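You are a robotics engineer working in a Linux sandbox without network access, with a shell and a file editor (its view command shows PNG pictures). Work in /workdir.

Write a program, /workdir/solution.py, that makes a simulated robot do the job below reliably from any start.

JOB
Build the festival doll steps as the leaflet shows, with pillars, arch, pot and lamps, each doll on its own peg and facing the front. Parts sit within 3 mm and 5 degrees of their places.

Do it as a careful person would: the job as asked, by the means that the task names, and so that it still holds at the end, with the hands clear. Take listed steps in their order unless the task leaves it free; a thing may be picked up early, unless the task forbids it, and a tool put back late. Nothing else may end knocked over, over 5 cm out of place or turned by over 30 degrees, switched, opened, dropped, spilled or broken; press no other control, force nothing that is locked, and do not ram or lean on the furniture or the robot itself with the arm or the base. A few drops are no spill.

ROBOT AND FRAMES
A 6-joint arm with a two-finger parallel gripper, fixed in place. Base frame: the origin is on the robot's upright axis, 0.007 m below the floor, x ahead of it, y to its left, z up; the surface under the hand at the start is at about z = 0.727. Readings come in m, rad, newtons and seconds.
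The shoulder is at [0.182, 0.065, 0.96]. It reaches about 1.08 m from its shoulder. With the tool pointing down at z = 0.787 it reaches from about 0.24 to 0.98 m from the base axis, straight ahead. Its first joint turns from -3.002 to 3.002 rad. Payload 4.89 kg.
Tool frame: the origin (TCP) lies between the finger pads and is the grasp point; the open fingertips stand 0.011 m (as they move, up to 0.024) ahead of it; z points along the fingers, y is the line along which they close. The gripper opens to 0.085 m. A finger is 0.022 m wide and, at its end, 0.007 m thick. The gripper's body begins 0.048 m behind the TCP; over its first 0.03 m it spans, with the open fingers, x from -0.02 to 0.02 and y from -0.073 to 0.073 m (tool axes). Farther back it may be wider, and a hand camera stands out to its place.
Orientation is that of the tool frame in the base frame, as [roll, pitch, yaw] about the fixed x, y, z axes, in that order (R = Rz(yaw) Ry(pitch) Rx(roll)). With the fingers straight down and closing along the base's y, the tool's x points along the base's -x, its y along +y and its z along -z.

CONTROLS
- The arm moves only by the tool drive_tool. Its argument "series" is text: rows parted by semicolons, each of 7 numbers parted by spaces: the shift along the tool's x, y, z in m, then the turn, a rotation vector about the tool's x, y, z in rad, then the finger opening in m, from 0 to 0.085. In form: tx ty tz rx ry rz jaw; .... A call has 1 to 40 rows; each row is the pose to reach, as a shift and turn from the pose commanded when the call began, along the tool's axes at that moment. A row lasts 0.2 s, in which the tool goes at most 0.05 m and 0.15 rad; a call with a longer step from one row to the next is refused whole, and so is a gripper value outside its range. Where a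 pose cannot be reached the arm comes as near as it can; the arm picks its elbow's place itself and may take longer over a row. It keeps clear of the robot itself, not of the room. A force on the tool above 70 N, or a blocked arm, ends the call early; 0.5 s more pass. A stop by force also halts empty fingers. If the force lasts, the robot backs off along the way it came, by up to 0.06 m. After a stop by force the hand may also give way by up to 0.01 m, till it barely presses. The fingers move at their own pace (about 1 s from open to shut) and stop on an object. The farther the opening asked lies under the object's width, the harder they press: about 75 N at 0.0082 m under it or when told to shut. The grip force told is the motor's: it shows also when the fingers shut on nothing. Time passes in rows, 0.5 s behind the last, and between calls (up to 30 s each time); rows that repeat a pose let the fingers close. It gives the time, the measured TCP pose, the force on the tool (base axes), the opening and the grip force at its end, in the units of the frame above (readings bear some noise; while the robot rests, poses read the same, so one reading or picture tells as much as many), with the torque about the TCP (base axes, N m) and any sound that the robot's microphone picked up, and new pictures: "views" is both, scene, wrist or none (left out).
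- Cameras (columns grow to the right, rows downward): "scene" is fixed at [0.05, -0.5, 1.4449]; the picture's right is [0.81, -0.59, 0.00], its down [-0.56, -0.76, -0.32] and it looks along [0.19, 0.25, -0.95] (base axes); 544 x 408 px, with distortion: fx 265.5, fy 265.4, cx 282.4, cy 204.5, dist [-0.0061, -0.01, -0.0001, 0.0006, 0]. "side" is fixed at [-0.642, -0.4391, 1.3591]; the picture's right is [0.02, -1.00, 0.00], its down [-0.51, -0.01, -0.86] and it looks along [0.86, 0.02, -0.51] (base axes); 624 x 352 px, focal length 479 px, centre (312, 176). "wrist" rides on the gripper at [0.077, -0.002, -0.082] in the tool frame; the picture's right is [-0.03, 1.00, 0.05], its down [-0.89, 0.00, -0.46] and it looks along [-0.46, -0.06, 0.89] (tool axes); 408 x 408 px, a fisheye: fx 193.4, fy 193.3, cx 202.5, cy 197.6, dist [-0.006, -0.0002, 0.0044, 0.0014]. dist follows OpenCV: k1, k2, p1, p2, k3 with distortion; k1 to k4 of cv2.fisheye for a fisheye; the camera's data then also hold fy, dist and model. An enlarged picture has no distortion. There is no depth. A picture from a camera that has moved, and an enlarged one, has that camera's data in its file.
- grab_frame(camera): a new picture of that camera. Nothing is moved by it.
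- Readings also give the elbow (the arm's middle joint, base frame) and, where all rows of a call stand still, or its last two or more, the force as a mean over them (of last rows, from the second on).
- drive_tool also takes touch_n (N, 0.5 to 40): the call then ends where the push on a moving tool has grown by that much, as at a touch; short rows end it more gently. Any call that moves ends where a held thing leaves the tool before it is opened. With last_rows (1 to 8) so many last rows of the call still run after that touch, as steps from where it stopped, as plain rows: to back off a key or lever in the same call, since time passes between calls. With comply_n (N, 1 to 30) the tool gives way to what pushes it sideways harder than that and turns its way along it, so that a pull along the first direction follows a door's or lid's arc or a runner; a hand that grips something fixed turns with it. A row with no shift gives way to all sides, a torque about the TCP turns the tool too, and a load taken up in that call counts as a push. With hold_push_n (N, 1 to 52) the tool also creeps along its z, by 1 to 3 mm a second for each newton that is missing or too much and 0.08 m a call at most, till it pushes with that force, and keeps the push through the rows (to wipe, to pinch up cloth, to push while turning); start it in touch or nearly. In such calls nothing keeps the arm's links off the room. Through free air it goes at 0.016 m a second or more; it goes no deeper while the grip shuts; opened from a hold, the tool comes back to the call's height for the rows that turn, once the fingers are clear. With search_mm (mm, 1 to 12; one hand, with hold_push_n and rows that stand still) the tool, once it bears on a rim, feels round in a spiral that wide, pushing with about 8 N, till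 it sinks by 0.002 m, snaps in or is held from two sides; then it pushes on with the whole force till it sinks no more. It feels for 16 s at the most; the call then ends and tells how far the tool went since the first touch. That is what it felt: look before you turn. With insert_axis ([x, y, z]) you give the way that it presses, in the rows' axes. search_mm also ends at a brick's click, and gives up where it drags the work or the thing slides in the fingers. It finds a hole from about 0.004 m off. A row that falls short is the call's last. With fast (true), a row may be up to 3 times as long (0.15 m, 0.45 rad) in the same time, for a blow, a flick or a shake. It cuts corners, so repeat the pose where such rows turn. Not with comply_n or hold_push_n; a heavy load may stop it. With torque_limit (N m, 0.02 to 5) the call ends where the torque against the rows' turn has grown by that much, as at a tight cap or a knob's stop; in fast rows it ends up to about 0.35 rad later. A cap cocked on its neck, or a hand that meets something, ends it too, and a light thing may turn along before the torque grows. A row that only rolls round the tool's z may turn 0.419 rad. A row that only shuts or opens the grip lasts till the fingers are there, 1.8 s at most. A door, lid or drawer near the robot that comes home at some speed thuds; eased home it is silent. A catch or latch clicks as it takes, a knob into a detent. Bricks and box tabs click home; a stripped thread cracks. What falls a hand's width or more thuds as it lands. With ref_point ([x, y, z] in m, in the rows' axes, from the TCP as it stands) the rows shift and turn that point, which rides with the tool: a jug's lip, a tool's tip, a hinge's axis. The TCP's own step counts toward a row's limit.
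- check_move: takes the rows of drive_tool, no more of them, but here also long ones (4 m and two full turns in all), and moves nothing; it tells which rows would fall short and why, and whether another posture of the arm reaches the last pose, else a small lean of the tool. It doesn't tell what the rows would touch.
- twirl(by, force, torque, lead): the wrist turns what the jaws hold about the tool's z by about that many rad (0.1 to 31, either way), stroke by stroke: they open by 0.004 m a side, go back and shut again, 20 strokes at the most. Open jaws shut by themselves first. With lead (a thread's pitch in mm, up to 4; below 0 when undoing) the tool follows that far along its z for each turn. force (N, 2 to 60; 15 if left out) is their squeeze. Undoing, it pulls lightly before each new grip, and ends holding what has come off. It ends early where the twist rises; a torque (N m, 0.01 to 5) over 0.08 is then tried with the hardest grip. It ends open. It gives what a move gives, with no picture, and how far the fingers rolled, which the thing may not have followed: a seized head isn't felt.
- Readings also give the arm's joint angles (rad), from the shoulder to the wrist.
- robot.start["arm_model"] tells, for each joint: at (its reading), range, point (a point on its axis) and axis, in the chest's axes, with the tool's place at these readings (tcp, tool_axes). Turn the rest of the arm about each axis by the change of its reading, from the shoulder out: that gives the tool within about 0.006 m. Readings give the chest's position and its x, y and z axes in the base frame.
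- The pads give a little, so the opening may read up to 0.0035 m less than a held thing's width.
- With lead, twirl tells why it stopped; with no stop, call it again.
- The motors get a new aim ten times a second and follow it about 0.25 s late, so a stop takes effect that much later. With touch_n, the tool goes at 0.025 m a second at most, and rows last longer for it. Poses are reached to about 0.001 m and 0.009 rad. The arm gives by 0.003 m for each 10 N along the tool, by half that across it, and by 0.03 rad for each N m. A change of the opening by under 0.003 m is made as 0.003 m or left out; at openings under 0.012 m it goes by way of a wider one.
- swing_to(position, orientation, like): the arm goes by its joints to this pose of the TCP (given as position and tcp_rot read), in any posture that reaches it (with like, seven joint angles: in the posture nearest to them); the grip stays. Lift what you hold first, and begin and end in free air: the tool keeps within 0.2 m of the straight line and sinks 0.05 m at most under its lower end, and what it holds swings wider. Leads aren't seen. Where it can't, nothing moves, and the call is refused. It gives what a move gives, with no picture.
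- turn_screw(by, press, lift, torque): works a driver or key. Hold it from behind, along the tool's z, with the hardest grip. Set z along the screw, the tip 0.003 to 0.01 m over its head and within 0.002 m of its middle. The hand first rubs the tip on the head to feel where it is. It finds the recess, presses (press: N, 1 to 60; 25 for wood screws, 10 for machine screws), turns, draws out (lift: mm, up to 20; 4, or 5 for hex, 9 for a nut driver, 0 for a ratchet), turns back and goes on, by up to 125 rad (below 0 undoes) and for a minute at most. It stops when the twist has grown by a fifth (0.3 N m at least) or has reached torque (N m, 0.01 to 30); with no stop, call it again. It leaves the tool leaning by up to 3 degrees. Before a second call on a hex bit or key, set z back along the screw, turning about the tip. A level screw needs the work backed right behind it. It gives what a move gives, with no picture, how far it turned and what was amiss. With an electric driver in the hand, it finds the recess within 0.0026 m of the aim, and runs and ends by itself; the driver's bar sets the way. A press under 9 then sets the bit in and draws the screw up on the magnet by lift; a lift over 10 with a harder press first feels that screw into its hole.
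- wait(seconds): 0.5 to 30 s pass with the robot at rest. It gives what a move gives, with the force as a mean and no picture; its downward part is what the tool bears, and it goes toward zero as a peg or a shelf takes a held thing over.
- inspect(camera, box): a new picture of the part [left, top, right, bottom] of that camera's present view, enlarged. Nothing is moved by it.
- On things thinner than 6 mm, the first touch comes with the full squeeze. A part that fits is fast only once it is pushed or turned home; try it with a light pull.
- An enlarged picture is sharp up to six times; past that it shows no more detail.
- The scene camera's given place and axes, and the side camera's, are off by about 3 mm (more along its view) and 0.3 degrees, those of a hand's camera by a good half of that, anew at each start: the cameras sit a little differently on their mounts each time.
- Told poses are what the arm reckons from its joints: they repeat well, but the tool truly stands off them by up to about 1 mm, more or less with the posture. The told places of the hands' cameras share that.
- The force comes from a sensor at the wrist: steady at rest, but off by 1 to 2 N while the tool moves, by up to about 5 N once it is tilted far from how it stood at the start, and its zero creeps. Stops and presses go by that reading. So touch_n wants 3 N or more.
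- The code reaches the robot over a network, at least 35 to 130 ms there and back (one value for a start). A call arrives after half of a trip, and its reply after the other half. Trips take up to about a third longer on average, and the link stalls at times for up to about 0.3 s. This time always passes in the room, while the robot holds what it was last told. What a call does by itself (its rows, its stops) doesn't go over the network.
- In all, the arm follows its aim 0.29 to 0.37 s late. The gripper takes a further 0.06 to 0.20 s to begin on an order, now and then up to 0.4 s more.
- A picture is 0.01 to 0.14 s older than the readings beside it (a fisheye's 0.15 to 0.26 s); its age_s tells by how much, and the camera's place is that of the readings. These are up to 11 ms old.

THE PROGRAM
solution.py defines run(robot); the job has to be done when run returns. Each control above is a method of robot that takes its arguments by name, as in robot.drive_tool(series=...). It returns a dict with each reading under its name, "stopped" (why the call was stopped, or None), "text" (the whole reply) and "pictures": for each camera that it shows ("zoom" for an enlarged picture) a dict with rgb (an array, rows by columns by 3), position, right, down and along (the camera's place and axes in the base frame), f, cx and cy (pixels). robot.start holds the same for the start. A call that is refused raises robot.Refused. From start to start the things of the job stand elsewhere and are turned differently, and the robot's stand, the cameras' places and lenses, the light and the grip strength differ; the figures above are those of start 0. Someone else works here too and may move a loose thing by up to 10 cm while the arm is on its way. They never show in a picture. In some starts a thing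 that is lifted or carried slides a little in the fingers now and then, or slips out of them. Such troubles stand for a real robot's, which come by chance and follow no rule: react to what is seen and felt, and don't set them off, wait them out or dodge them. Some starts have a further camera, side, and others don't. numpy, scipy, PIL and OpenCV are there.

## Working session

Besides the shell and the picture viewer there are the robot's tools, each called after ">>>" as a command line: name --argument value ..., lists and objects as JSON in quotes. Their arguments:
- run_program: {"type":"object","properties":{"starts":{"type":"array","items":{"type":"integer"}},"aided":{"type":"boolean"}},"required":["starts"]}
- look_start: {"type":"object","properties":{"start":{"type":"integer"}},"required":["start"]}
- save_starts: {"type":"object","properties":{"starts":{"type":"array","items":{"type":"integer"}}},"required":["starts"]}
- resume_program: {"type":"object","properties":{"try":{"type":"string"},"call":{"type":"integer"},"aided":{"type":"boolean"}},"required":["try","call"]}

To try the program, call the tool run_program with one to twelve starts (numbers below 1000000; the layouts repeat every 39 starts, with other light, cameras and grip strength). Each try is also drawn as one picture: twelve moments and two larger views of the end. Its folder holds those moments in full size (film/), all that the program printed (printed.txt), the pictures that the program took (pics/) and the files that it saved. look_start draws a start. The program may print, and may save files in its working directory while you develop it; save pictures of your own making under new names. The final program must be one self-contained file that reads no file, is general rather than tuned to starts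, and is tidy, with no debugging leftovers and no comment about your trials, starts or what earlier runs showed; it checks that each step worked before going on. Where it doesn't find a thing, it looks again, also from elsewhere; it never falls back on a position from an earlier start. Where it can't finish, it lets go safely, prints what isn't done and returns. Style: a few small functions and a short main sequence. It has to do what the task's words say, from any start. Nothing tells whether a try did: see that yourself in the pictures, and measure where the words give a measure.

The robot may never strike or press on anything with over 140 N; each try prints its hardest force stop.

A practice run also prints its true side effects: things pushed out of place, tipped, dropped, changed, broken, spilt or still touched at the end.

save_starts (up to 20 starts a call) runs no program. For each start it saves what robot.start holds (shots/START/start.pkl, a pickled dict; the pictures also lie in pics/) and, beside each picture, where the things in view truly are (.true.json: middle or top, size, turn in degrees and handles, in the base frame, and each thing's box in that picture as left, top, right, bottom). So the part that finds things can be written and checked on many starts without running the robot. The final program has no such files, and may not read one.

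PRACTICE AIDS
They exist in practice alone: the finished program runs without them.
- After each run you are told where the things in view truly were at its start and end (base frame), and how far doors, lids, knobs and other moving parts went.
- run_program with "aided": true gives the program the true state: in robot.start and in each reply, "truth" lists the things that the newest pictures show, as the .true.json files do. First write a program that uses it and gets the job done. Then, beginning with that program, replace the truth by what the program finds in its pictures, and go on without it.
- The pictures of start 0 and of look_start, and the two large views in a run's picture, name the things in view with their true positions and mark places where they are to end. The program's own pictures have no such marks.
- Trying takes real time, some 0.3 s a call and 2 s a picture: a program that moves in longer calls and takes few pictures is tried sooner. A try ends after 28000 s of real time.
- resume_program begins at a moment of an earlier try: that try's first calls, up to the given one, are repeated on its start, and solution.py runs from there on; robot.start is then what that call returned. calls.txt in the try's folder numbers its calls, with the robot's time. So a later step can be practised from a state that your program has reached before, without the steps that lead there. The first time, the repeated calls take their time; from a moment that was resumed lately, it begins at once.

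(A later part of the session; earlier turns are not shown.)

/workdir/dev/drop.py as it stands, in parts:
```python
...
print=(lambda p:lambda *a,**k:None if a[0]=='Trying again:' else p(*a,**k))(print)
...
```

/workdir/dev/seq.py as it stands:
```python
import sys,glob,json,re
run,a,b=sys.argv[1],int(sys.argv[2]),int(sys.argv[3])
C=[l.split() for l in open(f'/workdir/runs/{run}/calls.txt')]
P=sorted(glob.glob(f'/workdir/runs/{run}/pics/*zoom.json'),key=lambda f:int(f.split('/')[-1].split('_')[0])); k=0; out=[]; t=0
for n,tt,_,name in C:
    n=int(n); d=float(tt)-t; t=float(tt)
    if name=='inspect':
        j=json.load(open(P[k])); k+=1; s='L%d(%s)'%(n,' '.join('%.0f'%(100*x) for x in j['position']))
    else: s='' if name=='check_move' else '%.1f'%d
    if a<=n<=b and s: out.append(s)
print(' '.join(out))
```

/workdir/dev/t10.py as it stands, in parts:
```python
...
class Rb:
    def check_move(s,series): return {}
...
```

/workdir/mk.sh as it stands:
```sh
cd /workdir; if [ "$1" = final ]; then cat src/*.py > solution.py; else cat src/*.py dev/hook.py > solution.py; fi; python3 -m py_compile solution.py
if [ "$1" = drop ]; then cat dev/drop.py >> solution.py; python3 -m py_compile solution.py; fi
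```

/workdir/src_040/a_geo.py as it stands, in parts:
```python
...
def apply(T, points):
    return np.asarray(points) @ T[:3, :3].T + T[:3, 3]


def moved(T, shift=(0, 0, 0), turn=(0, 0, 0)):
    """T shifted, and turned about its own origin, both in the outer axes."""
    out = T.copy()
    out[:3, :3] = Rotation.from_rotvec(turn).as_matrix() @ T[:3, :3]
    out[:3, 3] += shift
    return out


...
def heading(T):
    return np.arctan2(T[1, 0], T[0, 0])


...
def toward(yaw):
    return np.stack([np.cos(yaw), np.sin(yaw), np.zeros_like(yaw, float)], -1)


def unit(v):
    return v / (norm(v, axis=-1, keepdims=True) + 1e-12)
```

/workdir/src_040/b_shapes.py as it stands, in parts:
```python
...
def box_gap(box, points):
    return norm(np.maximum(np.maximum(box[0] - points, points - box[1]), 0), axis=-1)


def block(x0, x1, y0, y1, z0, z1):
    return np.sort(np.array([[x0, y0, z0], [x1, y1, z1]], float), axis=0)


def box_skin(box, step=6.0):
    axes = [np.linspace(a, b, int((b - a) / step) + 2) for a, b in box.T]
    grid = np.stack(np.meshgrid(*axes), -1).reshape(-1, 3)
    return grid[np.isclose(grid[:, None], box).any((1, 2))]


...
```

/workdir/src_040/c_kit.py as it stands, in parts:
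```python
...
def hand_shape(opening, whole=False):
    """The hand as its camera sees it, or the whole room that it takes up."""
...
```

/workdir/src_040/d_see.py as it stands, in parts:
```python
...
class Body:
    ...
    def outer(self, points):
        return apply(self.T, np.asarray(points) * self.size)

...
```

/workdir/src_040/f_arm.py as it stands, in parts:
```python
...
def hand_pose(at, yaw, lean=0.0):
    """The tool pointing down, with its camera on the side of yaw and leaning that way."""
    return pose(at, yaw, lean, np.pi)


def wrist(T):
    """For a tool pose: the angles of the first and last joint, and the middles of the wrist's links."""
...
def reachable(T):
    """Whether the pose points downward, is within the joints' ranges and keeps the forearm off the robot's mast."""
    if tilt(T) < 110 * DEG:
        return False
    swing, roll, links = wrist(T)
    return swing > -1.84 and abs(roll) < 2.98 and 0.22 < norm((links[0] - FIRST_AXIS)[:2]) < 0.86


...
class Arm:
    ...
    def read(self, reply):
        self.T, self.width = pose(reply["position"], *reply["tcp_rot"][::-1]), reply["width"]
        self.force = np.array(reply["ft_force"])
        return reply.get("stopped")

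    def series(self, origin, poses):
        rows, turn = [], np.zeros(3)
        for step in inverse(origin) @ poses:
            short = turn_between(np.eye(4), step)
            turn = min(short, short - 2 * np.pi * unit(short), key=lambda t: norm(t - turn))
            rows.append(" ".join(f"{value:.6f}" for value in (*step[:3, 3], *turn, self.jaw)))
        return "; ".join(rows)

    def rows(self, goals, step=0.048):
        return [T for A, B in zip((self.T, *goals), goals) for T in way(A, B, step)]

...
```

>>> resume_program --try "040_start229" --call 169

```text
start 229: the program crashed; ended at 292 s after 5 calls; force stops 1, the hardest at 87 N; side effects: golu tread0 is still touched; picture: runs/044_start229/film.png
truly, at the start (base frame, m): doll steps plinth middle [0.388, -0.213, 0.733], turned -143.0 degrees; white stepped side middle [0.546, -0.16, 0.792], turned 43.0 degrees; white stepped side middle [0.581, -0.127, 0.792], turned 43.0 degrees; red tread middle [0.123, -0.303, 0.737], turned 45.0 degrees; red tread middle [0.155, -0.359, 0.737], turned 43.0 degrees; red tread middle [0.199, -0.416, 0.737], turned 36.0 degrees; gold pillar middle [0.444, -0.039, 0.767], turned -52.0 degrees; gold pillar middle [0.437, 0.011, 0.767], turned -26.0 degrees; green arch middle [0.247, -0.458, 0.743], turned -138.0 degrees; white doll middle [0.604, -0.081, 0.744], turned -128.0 degrees; orange doll middle [0.53, -0.023, 0.747], turned -125.0 degrees; purple doll middle [0.684, 0.007, 0.744], turned -6.0 degrees; blue doll middle [0.653, -0.119, 0.749], turned 31.0 degrees; pink doll middle [0.531, 0.077, 0.748], turned -113.0 degrees; yellow doll middle [0.573, 0.132, 0.749], turned -138.0 degrees; red doll middle [0.694, -0.112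, 0.753], turned -25.0 degrees
truly, at the end (base frame, m): doll steps plinth middle [0.388, -0.213, 0.733], turned -143.0 degrees; white stepped side middle [0.326, -0.282, 0.798], turned -143.0 degrees; white stepped side middle [0.471, -0.172, 0.798], turned -143.0 degrees; red tread middle [0.123, -0.302, 0.737], turned 45.0 degrees; red tread middle [0.155, -0.359, 0.737], turned 43.0 degrees; red tread middle [0.37, -0.189, 0.775], turned 37.0 degrees; gold pillar middle [0.444, -0.039, 0.767], turned -52.0 degrees; gold pillar middle [0.437, 0.011, 0.767], turned -26.0 degrees; green arch middle [0.247, -0.458, 0.743], turned -138.0 degrees; white doll middle [0.604, -0.081, 0.744], turned -128.0 degrees; orange doll middle [0.53, -0.023, 0.747], turned -125.0 degrees; purple doll middle [0.684, 0.007, 0.744], turned -6.0 degrees; blue doll middle [0.653, -0.119, 0.749], turned 31.0 degrees; pink doll middle [0.531, 0.077, 0.748], turned -113.0 degrees; yellow doll middle [0.573, 0.132, 0.749], turned -138.0 degrees; red doll middle [0.694, -0.112, 0.753], turned -25.0 degrees
{'stopped': 'stopped in row 3: the force on the tool passed its limit at 87 N (the readings are from after the stop); the commanded pose is now the measured one', 'clock': 288.7, 'position': [0.126, -0.3003, 0.7542], 'tcp_rot': [3.131, -0.175, -2.364], 'ft_force': [0.6, 1.7, -0.2], 'mean force': [0.2, 0.93, 1.65], 'torque': [-0.12, 0.04, 0.01], 'width': 0.046, 'finger_force': 77.7, 'joint angles': [-1.709, 0.274, 0.0, 2.756, 3.161, 1.686, -2.494], 'elbow': [0.0511, -0.1151, 1.3692], "joints allow a turn about the tool's z of": [5.411, -0.524], 'stops so far': '1, the hardest at 87 N', 'stopped in row 3': 'the force on the tool passed its limit at 87 N (the readings are from after the stop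); the commanded pose is now the measured one'}
clock: 288.7
position: [0.126, -0.3003, 0.7542]
tcp_rot: [3.131, -0.175, -2.364]
ft_force: [0.6, 1.7, -0.2]
mean force: [0.2, 0.93, 1.65]
torque: [-0.12, 0.04, 0.01]
width: 0.046
finger_force: 77.7
joint angles: [-1.709, 0.274, 0.0, 2.756, 3.161, 1.686, -2.494]
elbow: [0.0511, -0.1151, 1.3692]
joints allow a turn about the tool's z of: [5.411, -0.524]
chest position: [0.0002, 0.0011, 0.96]
chest axes: [[1.0, 0.0, -0.0002], [0.0, 1.0, -0.0014], [0.0002, 0.0014, 1.0]]
stops so far: 1, the hardest at 87 N
stopped in row 3: the force on the tool passed its limit at 87 N (the readings are from after the stop); the commanded pose is now the measured one
{'clock': 291.5, 'position': [0.1252, -0.3006, 0.752], 'tcp_rot': [3.129, -0.171, -2.363], 'ft_force': [-0.1, 0.4, -0.8], 'mean force': [0.02, 0.59, 0.26], 'torque': [-0.05, -0.01, 0.02], 'width': 0.046, 'finger_force': 77.1, 'joint angles': [-1.71, 0.286, 0.0, 2.758, 3.173, 1.684, -2.496], 'elbow': [0.05, -0.1199, 1.368], 'stops so far': '1, the hardest at 87 N'}
probe only
```

```bash
cd /workdir && ls runs/044_start229/pics && python3 -c "
from PIL import Image
import glob
fs=sorted(glob.glob('runs/044_start229/pics/*.png'))
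ims=[Image.open(f).convert('RGB') for f in fs]
print([(f[-14:],i.size) for f,i in zip(fs,ims)])
ims=ims[-4:]
W=Image.new('RGB',(1300,1000))
W.paste(ims[0].resize((650,488)),(0,0));W.paste(ims[1].resize((488,488)),(650,0));W.paste(ims[2],(0,500));W.paste(ims[3].resize((500,500)),(650,500))
W.save('v/a.png')"
```

```text
200_scene.json
200_scene.png
201_wrist.json
201_wrist.png
202_side.json
202_side.png
203_zoom.json
203_zoom.png
[('/200_scene.png', (544, 408)), ('/201_wrist.png', (408, 408)), ('s/202_side.png', (624, 352)), ('s/203_zoom.png', (544, 410))]
```

View /workdir/v/a.png

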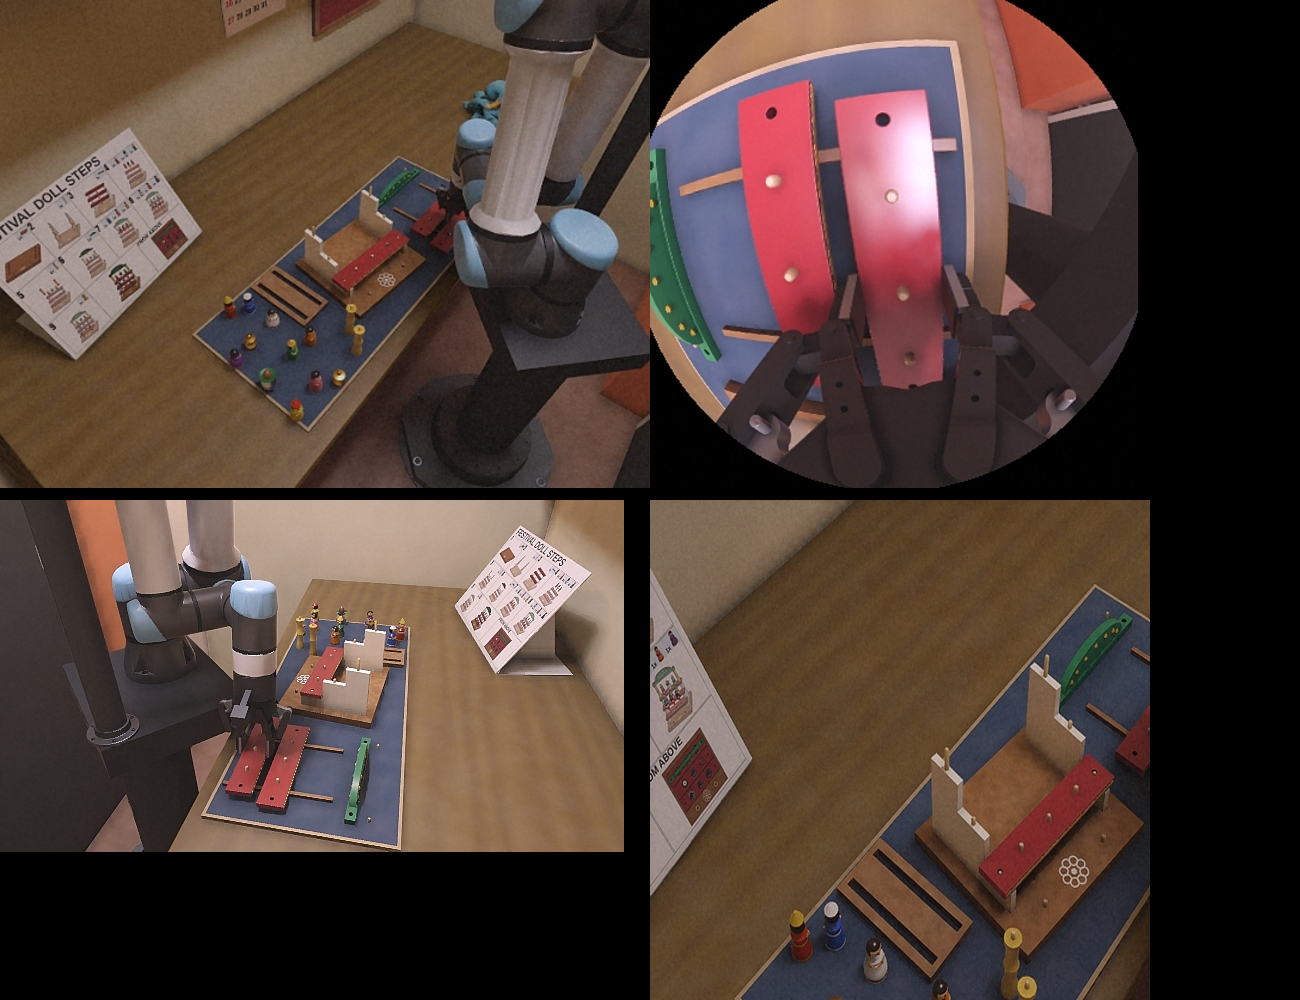

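```bash
cd /workdir && cat > solution.py <<'E'
def show(r): print({k:v for k,v in r.items() if k in('stopped','position','tcp_rot','ft_force','mean force','torque','width','finger_force','chest position','sound') and v is not None})
def run(robot):
    j=0.0365
    def d(x,y,z,j,n=1,**k): show(robot.drive_tool(series="; ".join(f"{x*i/n} {y*i/n} {z*i/n} 0 0 0 {j}" for i in list(range(1,n+1))+[n,n]),**k))
    d(0,0,0,j)
    d(0,0,-0.002,j)
    d(0,0,-0.002,j)
    d(0,0,-0.004,j)
    robot.inspect(camera="side",box=[190,160,310,280])
    robot.inspect(camera="wrist",box=[290,200,400,400])
    d(0,0,-0.008,j)
    d(0,0,-0.024,j,3)
    raise SystemExit("probe only")
E
```

```text
(no output)
```

>>> resume_program --try "040_start229" --call 169

```text
start 229: the program crashed; ended at 295 s after 8 calls; force stops 4, the hardest at 102 N; side effects: golu tread0 is still touched; picture: runs/045_start229/film.png
truly, at the start (base frame, m): doll steps plinth middle [0.388, -0.213, 0.733], turned -143.0 degrees; white stepped side middle [0.546, -0.16, 0.792], turned 43.0 degrees; white stepped side middle [0.581, -0.127, 0.792], turned 43.0 degrees; red tread middle [0.123, -0.303, 0.737], turned 45.0 degrees; red tread middle [0.155, -0.359, 0.737], turned 43.0 degrees; red tread middle [0.199, -0.416, 0.737], turned 36.0 degrees; gold pillar middle [0.444, -0.039, 0.767], turned -52.0 degrees; gold pillar middle [0.437, 0.011, 0.767], turned -26.0 degrees; green arch middle [0.247, -0.458, 0.743], turned -138.0 degrees; white doll middle [0.604, -0.081, 0.744], turned -128.0 degrees; orange doll middle [0.53, -0.023, 0.747], turned -125.0 degrees; purple doll middle [0.684, 0.007, 0.744], turned -6.0 degrees; blue doll middle [0.653, -0.119, 0.749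], turned 31.0 degrees; pink doll middle [0.531, 0.077, 0.748], turned -113.0 degrees; yellow doll middle [0.573, 0.132, 0.749], turned -138.0 degrees; red doll middle [0.694, -0.112, 0.753], turned -25.0 degrees
truly, at the end (base frame, m): doll steps plinth middle [0.388, -0.213, 0.733], turned -143.0 degrees; white stepped side middle [0.326, -0.282, 0.798], turned -143.0 degrees; white stepped side middle [0.471, -0.172, 0.798], turned -143.0 degrees; red tread middle [0.128, -0.298, 0.772], turned 45.0 degrees; red tread middle [0.155, -0.359, 0.737], turned 43.0 degrees; red tread middle [0.37, -0.189, 0.775], turned 37.0 degrees; gold pillar middle [0.444, -0.039, 0.767], turned -52.0 degrees; gold pillar middle [0.437, 0.011, 0.767], turned -26.0 degrees; green arch middle [0.247, -0.458, 0.743], turned -138.0 degrees; white doll middle [0.604, -0.081, 0.744], turned -128.0 degrees; orange doll middle [0.53, -0.023, 0.747], turned -125.0 degrees; purple doll middle [0.684, 0.007, 0.744], turned -6.0 degrees; blue doll middle [0.653, -0.119, 0.749], turned 31.0 degrees; pink doll middle [0.531, 0.077, 0.748], turned -113.0 degrees; yellow doll middle [0.573, 0.132, 0.749], turned -138.0 degrees; red doll middle [0.694, -0.112, 0.753], turned -25.0 degrees
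{'stopped': 'stopped in row 1: the force on the tool passed its limit at 102 N (the readings are from after the stop); the commanded pose is now the measured one', 'position': [0.1259, -0.3005, 0.7546], 'tcp_rot': [3.131, -0.175, -2.364], 'ft_force': [0.2, 1.5, 0.3], 'mean force': [8.17, 15.67, 40.25], 'torque': [-0.14, 0.01, 0.02], 'width': 0.046, 'finger_force': 77.6, 'chest position': [0.0001, 0.0012, 0.96]}
{'stopped': 'stopped in row 1: the force on the tool passed its limit at 86 N (the readings are from after the stop); the commanded pose is now the measured one', 'position': [0.126, -0.3001, 0.754], 'tcp_rot': [3.131, -0.175, -2.364], 'ft_force': [-0.4, 1.3, -0.7], 'torque': [-0.15, -0.06, 0.04], 'width': 0.046, 'finger_force': 77.4, 'chest position': [0.0001, 0.0012, 0.96]}
{'stopped': 'stopped in row 1: the force on the tool passed its limit at 85 N (the readings are from after the stop); the commanded pose is now the measured one', 'position': [0.1256, -0.3005, 0.7533], 'tcp_rot': [3.129, -0.175, -2.364], 'ft_force': [0.5, -0.5, 1.2], 'torque': [0.04, 0.04, 0.0], 'width': 0.046, 'finger_force': 77.1, 'chest position': [0.0, 0.0007, 0.9601]}
{'position': [0.1262, -0.2999, 0.7556], 'tcp_rot': [3.129, -0.171, -2.364], 'ft_force': [-0.2, 0.1, -1.3], 'mean force': [-0.18, 0.16, -1.09], 'torque': [-0.03, -0.02, 0.02], 'width': 0.046, 'finger_force': 76.3, 'chest position': [-0.0001, 0.0002, 0.9601]}
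{'position': [0.1273, -0.2989, 0.764], 'tcp_rot': [3.129, -0.173, -2.364], 'ft_force': [-0.7, 0.7, -1.4], 'mean force': [-0.43, 0.48, -1.24], 'torque': [-0.11, -0.09, 0.02], 'width': 0.046, 'finger_force': 76.8, 'chest position': [-0.0001, 0.0002, 0.9601]}
{'position': [0.1299, -0.2958, 0.7874], 'tcp_rot': [3.129, -0.173, -2.364], 'ft_force': [-0.3, 0.4, -0.9], 'mean force': [-0.35, 0.57, -0.9], 'torque': [-0.07, -0.05, 0.01], 'width': 0.046, 'finger_force': 77.3, 'chest position': [-0.0001, 0.0002, 0.9601]}
probe only
```

```bash
cd /workdir && cat > solution.py <<'E'
def show(r): print({k:v for k,v in r.items() if k in('stopped','position','tcp_rot','ft_force','mean force','torque','width','finger_force','chest position','sound') and v is not None})
def run(robot):
    def d(x,y,z,j,n=1,**k): show(robot.drive_tool(series="; ".join(f"{x*i/n} {y*i/n} {z*i/n} 0 0 0 {j}" for i in list(range(1,n+1))+[n,n]),**k))
    show(robot.start)
    d(0,0,0,0.0435)
    d(0,0,0,0.0435)
    d(0,0,-0.002,0.0435)
    d(0,0,0,0.0365)
    d(0,0,-0.024,0.0365,3)
    raise SystemExit("probe only")
E
```

```text
(no output)
```

>>> resume_program --try "040_start229" --call 168

```text
start 229: the program crashed; ended at 294 s after 5 calls; force stops 0; side effects: golu tread0 is still touched; picture: runs/046_start229/film.png
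truly, at the start (base frame, m): doll steps plinth middle [0.388, -0.213, 0.733], turned -143.0 degrees; white stepped side middle [0.546, -0.16, 0.792], turned 43.0 degrees; white stepped side middle [0.581, -0.127, 0.792], turned 43.0 degrees; red tread middle [0.123, -0.303, 0.737], turned 45.0 degrees; red tread middle [0.155, -0.359, 0.737], turned 43.0 degrees; red tread middle [0.199, -0.416, 0.737], turned 36.0 degrees; gold pillar middle [0.444, -0.039, 0.767], turned -52.0 degrees; gold pillar middle [0.437, 0.011, 0.767], turned -26.0 degrees; green arch middle [0.247, -0.458, 0.743], turned -138.0 degrees; white doll middle [0.604, -0.081, 0.744], turned -128.0 degrees; orange doll middle [0.53, -0.023, 0.747], turned -125.0 degrees; purple doll middle [0.684, 0.007, 0.744], turned -6.0 degrees; blue doll middle [0.653, -0.119, 0.749], turned 31.0 degrees; pink doll middle [0.531, 0.077, 0.748], turned -113.0 degrees; yellow doll middle [0.573, 0.132, 0.749], turned -138.0 degrees; red doll middle [0.694, -0.112, 0.753], turned -25.0 degrees
truly, at the end (base frame, m): doll steps plinth middle [0.388, -0.213, 0.733], turned -143.0 degrees; white stepped side middle [0.326, -0.282, 0.798], turned -143.0 degrees; white stepped side middle [0.471, -0.172, 0.798], turned -143.0 degrees; red tread middle [0.126, -0.3, 0.762], turned 45.0 degrees; red tread middle [0.155, -0.359, 0.737], turned 43.0 degrees; red tread middle [0.37, -0.189, 0.775], turned 37.0 degrees; gold pillar middle [0.444, -0.039, 0.767], turned -52.0 degrees; gold pillar middle [0.437, 0.011, 0.767], turned -26.0 degrees; green arch middle [0.247, -0.458, 0.743], turned -138.0 degrees; white doll middle [0.604, -0.081, 0.744], turned -128.0 degrees; orange doll middle [0.53, -0.023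, 0.747], turned -125.0 degrees; purple doll middle [0.684, 0.007, 0.744], turned -6.0 degrees; blue doll middle [0.653, -0.119, 0.749], turned 31.0 degrees; pink doll middle [0.531, 0.077, 0.748], turned -113.0 degrees; yellow doll middle [0.573, 0.132, 0.749], turned -138.0 degrees; red doll middle [0.694, -0.112, 0.753], turned -25.0 degrees
{'position': [0.1256, -0.3014, 0.7521], 'tcp_rot': [3.129, -0.171, -2.364], 'ft_force': [-0.4, 0.4, 0.1], 'torque': [-0.05, -0.05, 0.03], 'width': 0.054, 'finger_force': 0.0, 'chest position': [-0.0, 0.0, 0.9601]}
{'position': [0.1256, -0.3013, 0.7523], 'tcp_rot': [3.129, -0.173, -2.364], 'ft_force': [0.5, 1.0, 2.3], 'mean force': [-0.08, 0.53, 0.61], 'torque': [0.15, -0.07, 0.02], 'width': 0.046, 'finger_force': 19.2, 'chest position': [-0.0, 0.0, 0.9601]}
{'position': [0.1256, -0.3014, 0.7523], 'tcp_rot': [3.129, -0.171, -2.364], 'ft_force': [-0.3, 0.4, 0.2], 'mean force': [-0.11, 0.63, 0.83], 'torque': [-0.06, -0.05, 0.02], 'width': 0.046, 'finger_force': 18.7, 'chest position': [-0.0, 0.0, 0.9601]}
{'position': [0.1253, -0.3012, 0.7543], 'tcp_rot': [3.129, -0.173, -2.364], 'ft_force': [-0.4, 0.1, -0.2], 'mean force': [-0.45, 0.43, -0.21], 'torque': [-0.01, -0.06, 0.02], 'width': 0.046, 'finger_force': 19.2, 'chest position': [-0.0, 0.0, 0.9601]}
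{'position': [0.1253, -0.3012, 0.7542], 'tcp_rot': [3.129, -0.173, -2.364], 'ft_force': [-0.7, 0.5, -0.2], 'mean force': [-0.4, 0.36, -0.23], 'torque': [-0.06, -0.1, 0.03], 'width': 0.046, 'finger_force': 84.8, 'chest position': [-0.0, 0.0, 0.9601]}
{'position': [0.1286, -0.2979, 0.7783], 'tcp_rot': [3.129, -0.173, -2.364], 'ft_force': [-0.3, 0.0, -1.4], 'mean force': [-0.27, 0.35, -1.16], 'torque': [-0.02, -0.02, 0.01], 'width': 0.046, 'finger_force': 85.3, 'chest position': [-0.0, 0.0, 0.9601]}
probe only
```

```bash
cd /workdir && grep -n -B4 -A3 "TROUBLE" runs/041_start223/log.txt | cut -c1-220 | head -40; grep "PICK tread" runs/041_start223/log.txt; cat runs/040_start223/printed.txt; python3 dev/seq.py 040_start223 140 260
```

```text
40-132/216 PICK tread bring yaw -180 lean 30 [-25 -0 19] room 3.3
41-135/221   fit pick tread [37] q0.92 [-0.4 0.5 0.0][0.0 0.0 0.1]
42-137/225   ! drive_tool {'out of reach, approached as far as the arm can': "row 8 (row 8: the arm would meet the robot's body; short by 0.005 m and 0.0 rad)"}
43-138/226   ! drive_tool {'out of reach, approached as far as the arm can': "row 1 (row 1: the arm would meet the robot's body; short by 0.009 m and 0.0 rad)"}
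44:138/226 TROUBLE the arm fell short of its goal go<settle<pick<pick<bring
45-151/243   fit follow_plinth plinth [38, 39, 40] q0.81 [-0.5 -0.5 0.0][0.0 0.0 -0.0]
46-151/243 SEATED side [-0.8 -0.5 -0.1] tilt 0.1 turn 0.2
47-151/243 SEATED side [-0.9 -0.1 -0.0] tilt 0.3 turn 0.1
--
242-586/884   fit examine purple [136, 137] q0.87 [0.2 -0.0 -0.1][0.2 -0.1 0.0]
243-586/884   facing purple d-0.0 yaw -26.2
244-588/884 PICK purple bring yaw 0 lean -0 [0 0 28] room 5.8
245-591/888   fit pick purple [138] q0.75 [0.2 0.0 0.0][-0.0 -0.0 0.0]
246:595/898 TROUBLE the purple is not in the fingers pick<pick<bring<put<put_row
247-608/920   fit follow_plinth plinth [139, 140, 141] q0.85 [-0.1 -0.1 0.0][0.0 0.0 0.0]
248-608/920 SEATED side [-0.7 0.3 -0.3] tilt 0.1 turn 0.2
249-608/920 SEATED side [-0.3 0.6 -0.0] tilt 0.1 turn -0.1
--
260-608/920 SEATED pillar [0.0 -0.1 0.4] tilt 0.1 turn -0.3
261-608/920 SEATED pillar [0.4 -0.2 0.9] tilt 0.0 turn 0.1
262-608/920 SEATED arch [0.1 -0.9 -1.1] tilt 0.2 turn 0.0
263-611/924   fit examine purple [142] q0.19 [-0.2 0.2 0.1][0.1 0.0 0.0]
264:611/924 TROUBLE the purple is not where it was examine<bring<put<put_row<build
265-630/949 SEARCH [143] purple[0.536 -0.112 0.746] tilt 0 m2.45
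266-639/972   fit follow_plinth plinth [148, 149, 150] q0.86 [0.2 0.1 0.0][0.0 0.0 0.0]
267-639/972 SEATED side [-0.7 0.3 -0.3] tilt 0.1 turn 0.2
132/216 PICK tread bring yaw -180 lean 30 [-25 -0 19] room 3.3
174/261 PICK tread bring yaw -180 lean 30 [-25 -0 19] room 3.3
208/309 PICK tread bring yaw -180 lean 20 [-4 -0 19] room 1.5
239/355 PICK tread bring yaw -180 lean -0 [0 -0 17] room 4.3
Trying again: the arm fell short of its goal
Trying again: the arm fell short of its goal
Trying again: the part slipped out of the fingers
Trying again: there is no room to take the tread
Trying again: there is no room to take the tread
Not finished: there is no room to take the tread. Not in place: tread, tread, arch, pillar, pillar, lamp, lamp, pot, red, green, blue, yellow, pink, orange, white, purple
1.2 1.2 1.3 3.9 L145(35 -14 106) 4.0 L148(34 -32 109) 4.0 L151(17 -34 106) 2.5 L154(25 -29 102) 3.0 L157(26 -17 102) 3.1 L160(13 -29 102) 3.0 L163(22 -22 102) 3.5 L166(14 -27 96) 2.2 L169(14 -27 96) 2.4 L177(12 -27 88) 1.9 2.6 0.9 1.2 1.2 1.2 1.2 3.8 L187(36 -14 106) 4.1 L190(34 -32 109) 4.0 L193(17 -34 106) 2.4 L196(25 -29 102) 3.0 L199(26 -17 102) 3.0 L202(13 -29 102) 3.0 L205(22 -22 102) 3.4 L208(14 -27 96) 2.2 L211(15 -27 96) 2.4 L219(12 -27 88) 1.9 5.7 1.2 1.2 1.8 2.2 3.7 L229(39 -17 86) 3.4 1.2 1.2 3.8 L234(39 -18 82) 2.8 1.6 2.4 L239(41 -16 100) 3.1 L242(30 -12 100) 3.4 L245(12 -29 96) 2.3 L248(12 -28 96) 2.6 L253(13 -34 90) 1.9 5.6 1.2 1.2 1.6 2.3
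```

```bash
cd /workdir && cat src/*.py > solution.py && cat >> solution.py <<'E'
def show(r): print({k:v for k,v in r.items() if k in('stopped','position','tcp_rot','width','joint angles') and v is not None})
def run(robot):
    show(robot.start)
    arm=Arm.__new__(Arm); arm.robot=robot; arm.read(robot.start); arm.jaw=arm.width; T=arm.T
    robot.grab_frame(camera="wrist"); robot.grab_frame(camera="scene")
    arm.go(moved(T,0.12*UP+0.05*toward(-0.8)))
    def chk(G):
        poses=arm.rows([G]); return robot.check_move(series=arm.series(arm.T,poses))['text'][:200].replace('\n',' | ')
    inn=-unit((T[:3,3]-FIRST_AXIS)*(1,1,0))
    for d in (0,4,8,12,16,24): print('in',d,chk(moved(T,inn*d*MM)))
    for d in (4,8,12,16,24): print('down',d,chk(moved(T,-UP*d*MM)))
    arm.jaw=OPEN
    for d in (-12,-8,-4,0,4,8,12,16,24): print('open in',d,chk(moved(T,inn*d*MM)))
    raise SystemExit("probe only")
E
```

```text
(no output)
```

>>> resume_program --try "041_start223" --call 137

```text
start 223: the program crashed; ended at 228 s after 23 calls; force stops 0; side effects: none; picture: runs/047_start223/film.png
truly, at the start (base frame, m): doll steps plinth middle [0.317, -0.295, 0.735], turned -136.0 degrees; white stepped side middle [0.453, -0.213, 0.794], turned 47.0 degrees; white stepped side middle [0.486, -0.179, 0.794], turned 47.0 degrees; red tread middle [0.036, -0.377, 0.739], turned 50.0 degrees; red tread middle [0.081, -0.434, 0.739], turned -126.0 degrees; red tread middle [0.138, -0.469, 0.739], turned -131.0 degrees; gold pillar middle [0.347, -0.115, 0.769], turned 43.0 degrees; gold pillar middle [0.358, -0.061, 0.769], turned 103.0 degrees; green arch middle [0.208, -0.534, 0.744], turned 71.0 degrees; white doll middle [0.49, -0.127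, 0.746], turned 172.0 degrees; orange doll middle [0.5, -0.078, 0.749], turned 20.0 degrees; purple doll middle [0.558, -0.023, 0.746], turned -26.0 degrees; blue doll middle [0.387, -0.011, 0.751], turned 115.0 degrees; pink doll middle [0.404, 0.047, 0.75], turned -55.0 degrees; yellow doll middle [0.409, -0.052, 0.751], turned -149.0 degrees; red doll middle [0.444, 0.062, 0.755], turned 26.0 degrees
truly, at the end (base frame, m): doll steps plinth middle [0.317, -0.295, 0.735], turned -136.0 degrees; white stepped side middle [0.393, -0.244, 0.799], turned -135.0 degrees; white stepped side middle [0.265, -0.37, 0.799], turned -136.0 degrees; red tread middle [0.036, -0.377, 0.739], turned 50.0 degrees; red tread middle [0.081, -0.434, 0.739], turned -126.0 degrees; red tread middle [0.138, -0.469, 0.739], turned -131.0 degrees; gold pillar middle [0.347, -0.115, 0.769], turned 43.0 degrees; gold pillar middle [0.358, -0.061, 0.769], turned 103.0 degrees; green arch middle [0.208, -0.534, 0.744], turned 71.0 degrees; orange doll middle [0.5, -0.078, 0.749], turned 20.0 degrees; purple doll middle [0.559, -0.023, 0.746], turned -26.0 degrees; blue doll middle [0.387, -0.011, 0.751], turned 115.0 degrees; pink doll middle [0.404, 0.047, 0.75], turned -55.0 degrees; yellow doll middle [0.409, -0.052, 0.751], turned -149.0 degrees; red doll middle [0.444, 0.062, 0.755], turned 26.0 degrees; silver toy pot middle [0.504, 0.03, 0.752], turned -113.0 degrees
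 [0.14, 0.175, -0.12
in 16 would fall short: row 3 (row 3: the arm would meet the robot's body; short by 0.027 m and 0.0 rad; no clear posture reaches the last pose from here; it does with the tool turned by [0.14, 0.175, -0.12
in 24 would fall short: row 3 (row 3: the arm would meet the robot's body; short by 0.035 m and 0.0 rad; no clear posture reaches the last pose from here; it does with the tool turned by [0.14, 0.175, -0.12
down 4 every row is in reach
down 8 would fall short: row 3 (row 3: the arm would meet the robot's body; short by 0.004 m and 0.0 rad; no clear posture reaches the last pose from here; it does with the tool turned by [0.14, 0.175, -0.12
down 12 would fall short: row 3 (row 3: the arm would meet the robot's body; short by 0.005 m and 0.0 rad; no clear posture reaches the last pose from here; it does with the tool turned by [0.14, 0.175, -0.12
down 16 would fall short: row 4 (row 4: the arm would meet the robot's body; short by 0.006 m and 0.0 rad; no clear posture reaches the last pose from here; it does with the tool turned by [0.14, 0.175, -0.12
down 24 would fall short: row 4 (row 4: the arm would meet the robot's body; short by 0.005 m and 0.0 rad; no clear posture reaches the last pose from here; it does with the tool turned by [0.14, 0.175, -0.12
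open in -12 every row is in reach
open in -8 every row is in reach
open in -4 every row is in reach
open in 0 every row is in reach
open in 4 would fall short: row 3 (row 3: the arm would meet the robot's body; short by 0.01 m and 0.0 rad; no clear posture reaches the last pose from here; it does with the tool turned by [0.14, 0.175, -0.122
open in 8 would fall short: row 3 (row 3: the arm would meet the robot's body; short by 0.017 m and 0.0 rad; no clear posture reaches the last pose from here; it does with the tool turned by [0.14, 0.175, -0.12
open in 12 would fall short: row 3 (row 3: the arm would meet the robot's body; short by 0.021 m and 0.0 rad; no clear posture reaches the last pose from here; it does with the tool turned by [0.14, 0.175, -0.12
open in 16 would fall short: row 3 (row 3: the arm would meet the robot's body; short by 0.027 m and 0.0 rad; no clear posture reaches the last pose from here; it does with the tool turned by [0.14, 0.175, -0.12
open in 24 would fall short: row 3 (row 3: the arm would meet the robot's body; short by 0.035 m and 0.0 rad; no clear posture reaches the last pose from here; it does with the tool turned by [0.14, 0.175, -0.12
probe only
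```

```bash
cd /workdir && cat > /tmp/tri.py <<'E'
import json,numpy as np
def ray(f,u,v):
    c=json.load(open(f)); F=c.get('f',c.get('fx'))
    d=np.array(c['along'])+np.array(c['right'])*(u-c['cx'])/F+np.array(c['down'])*(v-c['cy'])/F
    return np.array(c['position']),d/np.linalg.norm(d)
def pl(r,z=0.7975): o,d=r; return (o+d*(z-o[2])/d[2]).round(3)
S='runs/044_start229/pics/202_side.json'; C='runs/044_start229/pics/200_scene.json'
for p in((238,205),(99,243),(63,165)): print(pl(ray(S,*p)))
for p in((385,197),(433.5,307),(544,293)): print(pl(ray(C,*p)))
A=np.zeros((3,3));b=np.zeros(3)
for o,d in(ray(S,238,205),ray(C,385,197)):
    M=np.eye(3)-np.outer(d,d);A+=M;b+=M@o
print(np.linalg.solve(A,b))
E
python3 /tmp/tri.py; python3 -c "
from PIL import Image
import glob
fs=sorted(glob.glob('runs/047_start223/pics/*.png'))
W=Image.new('RGB',(1300,612))
W.paste(Image.open(fs[0]).resize((612,612)),(0,0));W.paste(Image.open('runs/040_start229/pics/000_side.png').crop((30,120,330,320)).resize((690,460),Image.LANCZOS).point(lambda v:min(255,v*2)),(612,0))
W.save('v/a.png')"; grep -n "RACK\|LEAFLET_ROOM\|def hand_shape" -A3 src/c_kit.py | head -50
```

```text
[ 0.132 -0.229  0.798]
[-0.116 -0.19   0.798]
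[-0.117  0.132  0.798]
[ 0.161 -0.21   0.798]
[0.157 0.121 0.798]
[-0.103  0.117  0.798]
[ 0.1466412  -0.21729875  0.78479444]
58:RACK = Shape(boxes=[block(-85, 85, a, b, 0, 12) for a, b in ((-44, -33), (-19, 19), (33, 44))])
59:LEAFLET_ROOM = Shape(boxes=[block(-250, 450, -1, 0, 0, 320)])
60-
61-
62-def fingertips(opening):
--
68:def hand_shape(opening, whole=False):
69-    """The hand as its camera sees it, or the whole room that it takes up."""
70-    half, tip = opening / 2, fingertips(opening)
71-    boxes = [block(-20, 20, -42, 42, -48, -100), block(-38, 38, -38, 38, -100, -210),
```

View /workdir/v/a.png

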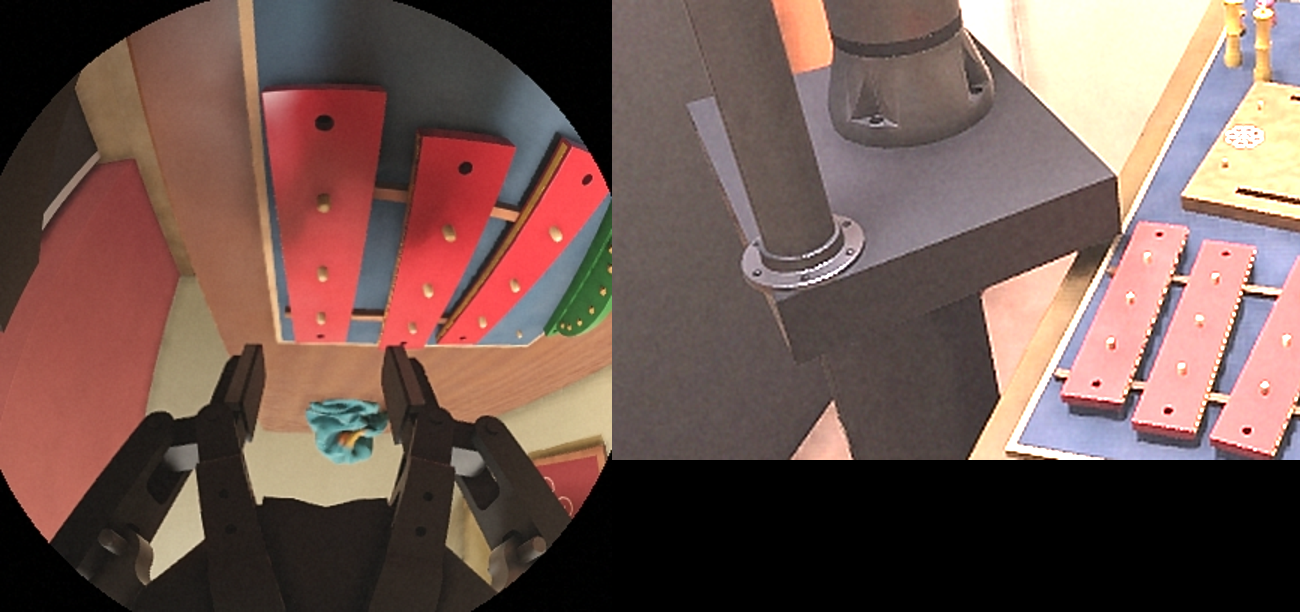

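```bash
cd /workdir && sed -n 62,83p src/c_kit.py; sed -n '/^class Shape/,/^class Doll/p' src/b_shapes.py | head -60; cat src/*.py > solution.py && cat >> solution.py <<'E'
def run(robot):
    import pickle
    arm=Arm(robot); rng=np.random.default_rng(0); out=[]
    arm.jaw=0.055
    arm.go(hand_pose((0.25,-0.45,0.95),np.pi-0.8))
    while len(out)<500:
        T=hand_pose((rng.uniform(-0.02,0.33),rng.uniform(-0.42,-0.05),rng.uniform(0.75,0.83)),rng.uniform(-np.pi,np.pi),rng.uniform(-40,40)*DEG)
        if not reachable(T) or (T[0,3]<0.19 and T[1,3]>-0.24): continue
        poses=arm.rows([moved(T,0.14*UP),T]); s=arm.series(arm.T,poses[::-(len(poses)//40+1)][::-1])
        out.append((T,robot.check_move(series=s)['text'],s.count(';')+1))
    pickle.dump(out,open('out.pkl','wb'))
    raise SystemExit("probe only")
E
```

```text
def fingertips(opening):
    """How far the fingertips stand ahead of the TCP at an opening, both in mm."""
    return np.sqrt(57 ** 2 - (opening / 2 - 6) ** 2) - 32.7


@cache
def hand_shape(opening, whole=False):
    """The hand as its camera sees it, or the whole room that it takes up."""
    half, tip = opening / 2, fingertips(opening)
    boxes = [block(-20, 20, -42, 42, -48, -100), block(-38, 38, -38, 38, -100, -210),
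             block(-55, -30, -20, 20, -84, -124), block(56, 104, -22, 22, -76, -125),
             block(30, 90, -20, 20, -100, -150)] if whole else []
    for s in (-1, 1):
        boxes += [block(-11, 11, s * half, s * (half + 7), tip, tip - 38),
                  block(-8, 8, s * half, s * (half + 14), tip - 6, tip - 38),
                  block(-14, 14, s * half, s * (half + 15), tip - 36, tip - 44),
                  block(-14, 14, s * half, s * (half + 34), tip - 43, tip - 58),
                  block(-19, 19, s * min(half, 12), s * (half + 42), tip - 58, -55),
                  block(-20, 20, 0, s * 71, -52, -90)]
    return Shape(boxes=boxes)


class Shape:
    """A rigid thing: the lines that show on it, and the boxes and turned pieces that fill it."""

    def __init__(self, lines=(), boxes=(), lathes=(), colour=None):
        self.boxes, self.lathes, self.colour = list(boxes), list(lathes), colour
        self.solids = self.boxes + [lathe.box for lathe in self.lathes]
        self.box = np.array([np.min(self.solids, (0, 1)), np.max(self.solids, (0, 1))])
        points, tangents = [np.empty((0, 3))], [np.empty((0, 3))]
        for line in lines:
            for a, b in zip(np.array(line[:-1], float), np.array(line[1:], float)):
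                n = max(1, int(norm(b - a) / 2.5))
                points.append(a + np.outer((np.arange(n) + 0.5) / n, b - a))
                tangents.append(np.tile(unit(b - a), (n, 1)))
        self.drawn = np.vstack(points), np.vstack(tangents)

    @cached_property
    def cloud(self):
        return np.vstack([box_skin(b) for b in self.boxes] + [lathe.skin(3.5)[0] for lathe in self.lathes])

    @cached_property
    def corners(self):
        return np.vstack([box_skin(b, np.inf) for b in self.solids])

    @cached_property
    def skin(self):
        """Points on the surface, with their normals and colours."""
        if not self.boxes:
            return self.lathes[0].skin(3.0)
        points = np.vstack([box_skin(box, 9) for box in self.boxes])[::5]
        normals = unit((points - self.box.mean(0)) / np.ptp(self.box, axis=0) ** 2)
        return points, normals, np.full(len(points), self.colour)

    @cached_property
    def aspects(self):
        """For each of SIGHTS, the two ends of some short bits of the edges that show from there."""
        bits = []
        for sight in SIGHTS:
            points, tangents = self.edges(self.box.mean(0) + 400 * sight)
            k = np.linspace(0, len(points) - 1, 40).astype(int)
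            bits.append(np.vstack([points[k], points[k] + tangents[k]]))
        return np.array(bits)

    def gap(self, points):
        """How near the points come, counted up to 30 mm."""
        near = points[box_gap(self.box, points) < 30]
        return min(box_gap(box, near).min(initial=30) for box in self.solids)

    def hides(self, points, eye):
        hidden = np.zeros(len(points), bool)
        if np.less(*ray_box(self.box, points, eye)).any():
            for box in self.boxes:
                hidden |= np.less(*ray_box(box + [[0.05], [-0.05]], points, eye))
            for lathe in self.lathes:
                hidden |= lathe.hides(points, eye)
        return hidden

    def edges(self, eye):
        points, tangents = map(np.vstack, zip(self.drawn, *(lathe.edges(eye) for lathe in self.lathes)))
        seen = ~self.hides(points, eye)
        return points[seen], tangents[seen]
```

>>> run_program --starts '[223]'

```text
start 223: the program crashed; ended at 22 s after 501 calls; force stops 0; side effects: none; picture: runs/048_start223/film.png
truly, at the start (base frame, m): doll steps plinth middle [0.317, -0.295, 0.735], turned -136.0 degrees; white stepped side middle [0.453, -0.213, 0.794], turned 47.0 degrees; white stepped side middle [0.486, -0.179, 0.794], turned 47.0 degrees; red tread middle [0.036, -0.377, 0.739], turned 50.0 degrees; red tread middle [0.081, -0.434, 0.739], turned -126.0 degrees; red tread middle [0.138, -0.469, 0.739], turned -131.0 degrees; gold pillar middle [0.347, -0.115, 0.769], turned 43.0 degrees; gold pillar middle [0.358, -0.061, 0.769], turned 103.0 degrees; green arch middle [0.208, -0.534, 0.744], turned 71.0 degrees; white doll middle [0.49, -0.127, 0.746], turned 172.0 degrees; orange doll middle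 [0.5, -0.078, 0.749], turned 20.0 degrees; purple doll middle [0.558, -0.023, 0.746], turned -26.0 degrees; blue doll middle [0.387, -0.011, 0.751], turned 115.0 degrees; pink doll middle [0.404, 0.047, 0.75], turned -55.0 degrees; yellow doll middle [0.409, -0.052, 0.751], turned -149.0 degrees; red doll middle [0.444, 0.062, 0.755], turned 26.0 degrees
truly, at the end (base frame, m): doll steps plinth middle [0.317, -0.295, 0.735], turned -136.0 degrees; white stepped side middle [0.453, -0.213, 0.794], turned 47.0 degrees; white stepped side middle [0.486, -0.179, 0.794], turned 47.0 degrees; red tread middle [0.036, -0.377, 0.739], turned 50.0 degrees; red tread middle [0.081, -0.434, 0.739], turned -126.0 degrees; red tread middle [0.138, -0.469, 0.739], turned -131.0 degrees; gold pillar middle [0.347, -0.115, 0.769], turned 43.0 degrees; gold pillar middle [0.358, -0.061, 0.769], turned 103.0 degrees; green arch middle [0.208, -0.534, 0.744], turned 71.0 degrees; orange doll middle [0.5, -0.078, 0.749], turned 20.0 degrees; purple doll middle [0.558, -0.023, 0.746], turned -26.0 degrees; blue doll middle [0.387, -0.011, 0.751], turned 115.0 degrees; pink doll middle [0.404, 0.047, 0.75], turned -55.0 degrees; yellow doll middle [0.409, -0.052, 0.751], turned -149.0 degrees; red doll middle [0.444, 0.062, 0.755], turned 26.0 degrees; silver toy pot middle [0.504, 0.03, 0.752], turned -113.0 degrees
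probe only
```

```bash
cd /workdir && sh mk.sh final && cat > dev/t60.py <<'E'
import pickle,re,collections
from solution import *
out=pickle.load(open('runs/048_start223/out.pkl','rb'))
print(collections.Counter(re.sub(r'[\d.]+','',(re.findall(r'row \d+: ([^;]*)',t) or ['ok'])[0]) for T,t,n in out))
rows=[(T,'fall short' in t) for T,t,n in out if 'fall short' not in t or int(re.findall(r'\(row (\d+)',t)[0])>n-3]
print(len(rows),sum(b for _,b in rows))
hand=hand_shape(55,True); pts=np.vstack([box_skin(b,8) for b in hand.boxes])
for box in (block(-115,160,-210,125,735,797),block(-115,150,-210,125,735,790),block(-115,160,-220,125,735,797)):
    g=np.array([box_gap(box,apply(T,pts*MM)/MM).min() for T,_ in rows]); bad=np.array([b for _,b in rows])
    print([(lo,int(((g>=lo)&(g<lo+5)&bad).sum()),int(((g>=lo)&(g<lo+5)&~bad).sum())) for lo in range(0,70,5)],(g[bad]>70).sum())
for (T,b),x in zip(rows,g):
    if b and x>25: print(T[:3,3].round(3),round(heading(T)/DEG),round(x),round(norm((wrist(T)[2][0]-FIRST_AXIS)[:2]),3),round(norm((apply(T,(0.08,0,-0.1))-FIRST_AXIS)[:2]),3))
E
PYTHONPATH=. python3 dev/t60.py | head -60
```

```text
Traceback (most recent call last):
  File "/workdir/dev/t60.py", line 2, in <module>
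    from solution import *
  File "/workdir/solution.py", line 11, in <module>
    import cv2
ModuleNotFoundError: No module named 'cv2'
```

```bash
cd /workdir && cat py; ./py dev/t60.py | head -60
```

```text
#!/bin/sh
cd /workdir; PYTHONPATH=/workdir:$PYTHONPATH exec python3 "$@"
Counter({'ok': 418, "the arm would meet the robot's body": 82})
494 76
[(0, 15, 2), (5, 2, 5), (10, 6, 5), (15, 4, 4), (20, 2, 7), (25, 5, 6), (30, 1, 6), (35, 5, 6), (40, 3, 11), (45, 7, 10), (50, 4, 11), (55, 1, 11), (60, 2, 8), (65, 2, 11)] 17
[(0, 9, 0), (5, 4, 2), (10, 3, 3), (15, 1, 5), (20, 5, 5), (25, 5, 5), (30, 5, 6), (35, 1, 5), (40, 3, 6), (45, 5, 10), (50, 5, 9), (55, 5, 9), (60, 1, 14), (65, 4, 8)] 20
[(0, 16, 8), (5, 1, 5), (10, 7, 5), (15, 3, 6), (20, 2, 4), (25, 5, 5), (30, 3, 11), (35, 5, 7), (40, 3, 6), (45, 6, 12), (50, 3, 14), (55, 1, 11), (60, 2, 12), (65, 4, 17)] 15
[ 0.215 -0.346  0.825] -49 85 0.261 0.395
[ 0.138 -0.274  0.769] 90 25 0.239 0.193
[ 0.274 -0.24   0.788] -87 46 0.245 0.341
[ 0.229 -0.108  0.804] -47 32 0.225 0.289
[ 0.33  -0.133  0.816] -87 108 0.264 0.313
[ 0.032 -0.316  0.808] 25 31 0.277 0.278
[ 0.28  -0.19   0.766] 68 56 0.276 0.277
[ 0.181 -0.263  0.77 ] 117 25 0.241 0.191
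[ 0.245 -0.2    0.793] -176 26 0.225 0.219
[ 0.257 -0.063  0.753] 113 29 0.245 0.176
[ 0.272 -0.101  0.826] 54 71 0.231 0.253
[ 0.261 -0.185  0.826] -49 67 0.248 0.342
[ 0.295 -0.181  0.782] 152 37 0.235 0.195
[ 0.276 -0.118  0.788] 85 53 0.247 0.227
[ 0.312 -0.223  0.761] 94 79 0.279 0.268
[ 0.276 -0.311  0.797] -53 70 0.253 0.395
[ 0.299 -0.109  0.758] 66 67 0.263 0.273
[ 0.113 -0.296  0.825] 38 43 0.267 0.267
[ 0.104 -0.339  0.808] -115 68 0.255 0.363
[ 0.255 -0.171  0.772] -111 36 0.247 0.265
[ 0.329 -0.111  0.808] -155 47 0.224 0.226
[ 0.259 -0.12   0.761] 153 42 0.235 0.154
[ 0.3   -0.1    0.778] 82 75 0.257 0.256
[ 0.268 -0.215  0.754] -49 33 0.225 0.344
[ 0.236 -0.252  0.8  ] 131 46 0.239 0.203
[ 0.306 -0.123  0.781] 101 76 0.266 0.232
[ 0.308 -0.068  0.751] -56 76 0.242 0.315
[ 0.307 -0.22   0.771] -90 77 0.275 0.352
[ 0.319 -0.183  0.816] 97 95 0.251 0.252
[ 0.258 -0.201  0.803] 77 47 0.258 0.244
[ 0.059 -0.331  0.78 ] -134 40 0.268 0.355
[ 0.166 -0.318  0.807] -110 48 0.241 0.34
[ 0.308 -0.153  0.791] 89 80 0.251 0.252
[ 0.181 -0.336  0.824] 117 51 0.254 0.243
[ 0.265 -0.193  0.805] 161 62 0.237 0.195
[ 0.302 -0.1    0.768] -94 71 0.271 0.302
[ 0.294 -0.299  0.826] 142 36 0.238 0.261
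[ 0.32  -0.118  0.751] -161 46 0.258 0.226
[ 0.289 -0.058  0.83 ] 93 76 0.239 0.232
[ 0.277 -0.139  0.776] 15 61 0.221 0.295
[ 0.285 -0.116  0.825] -99 81 0.248 0.284
[ 0.322 -0.213  0.825] 145 81 0.256 0.229
[ 0.269 -0.088  0.777] 72 43 0.226 0.237
[ 0.26  -0.112  0.794] 142 54 0.22 0.147
[ 0.253 -0.253  0.768] -100 28 0.243 0.319
[ 0.184 -0.384  0.797] -75 76 0.257 0.407
[ 0.216 -0.12   0.774] -175 37 0.245 0.163
```

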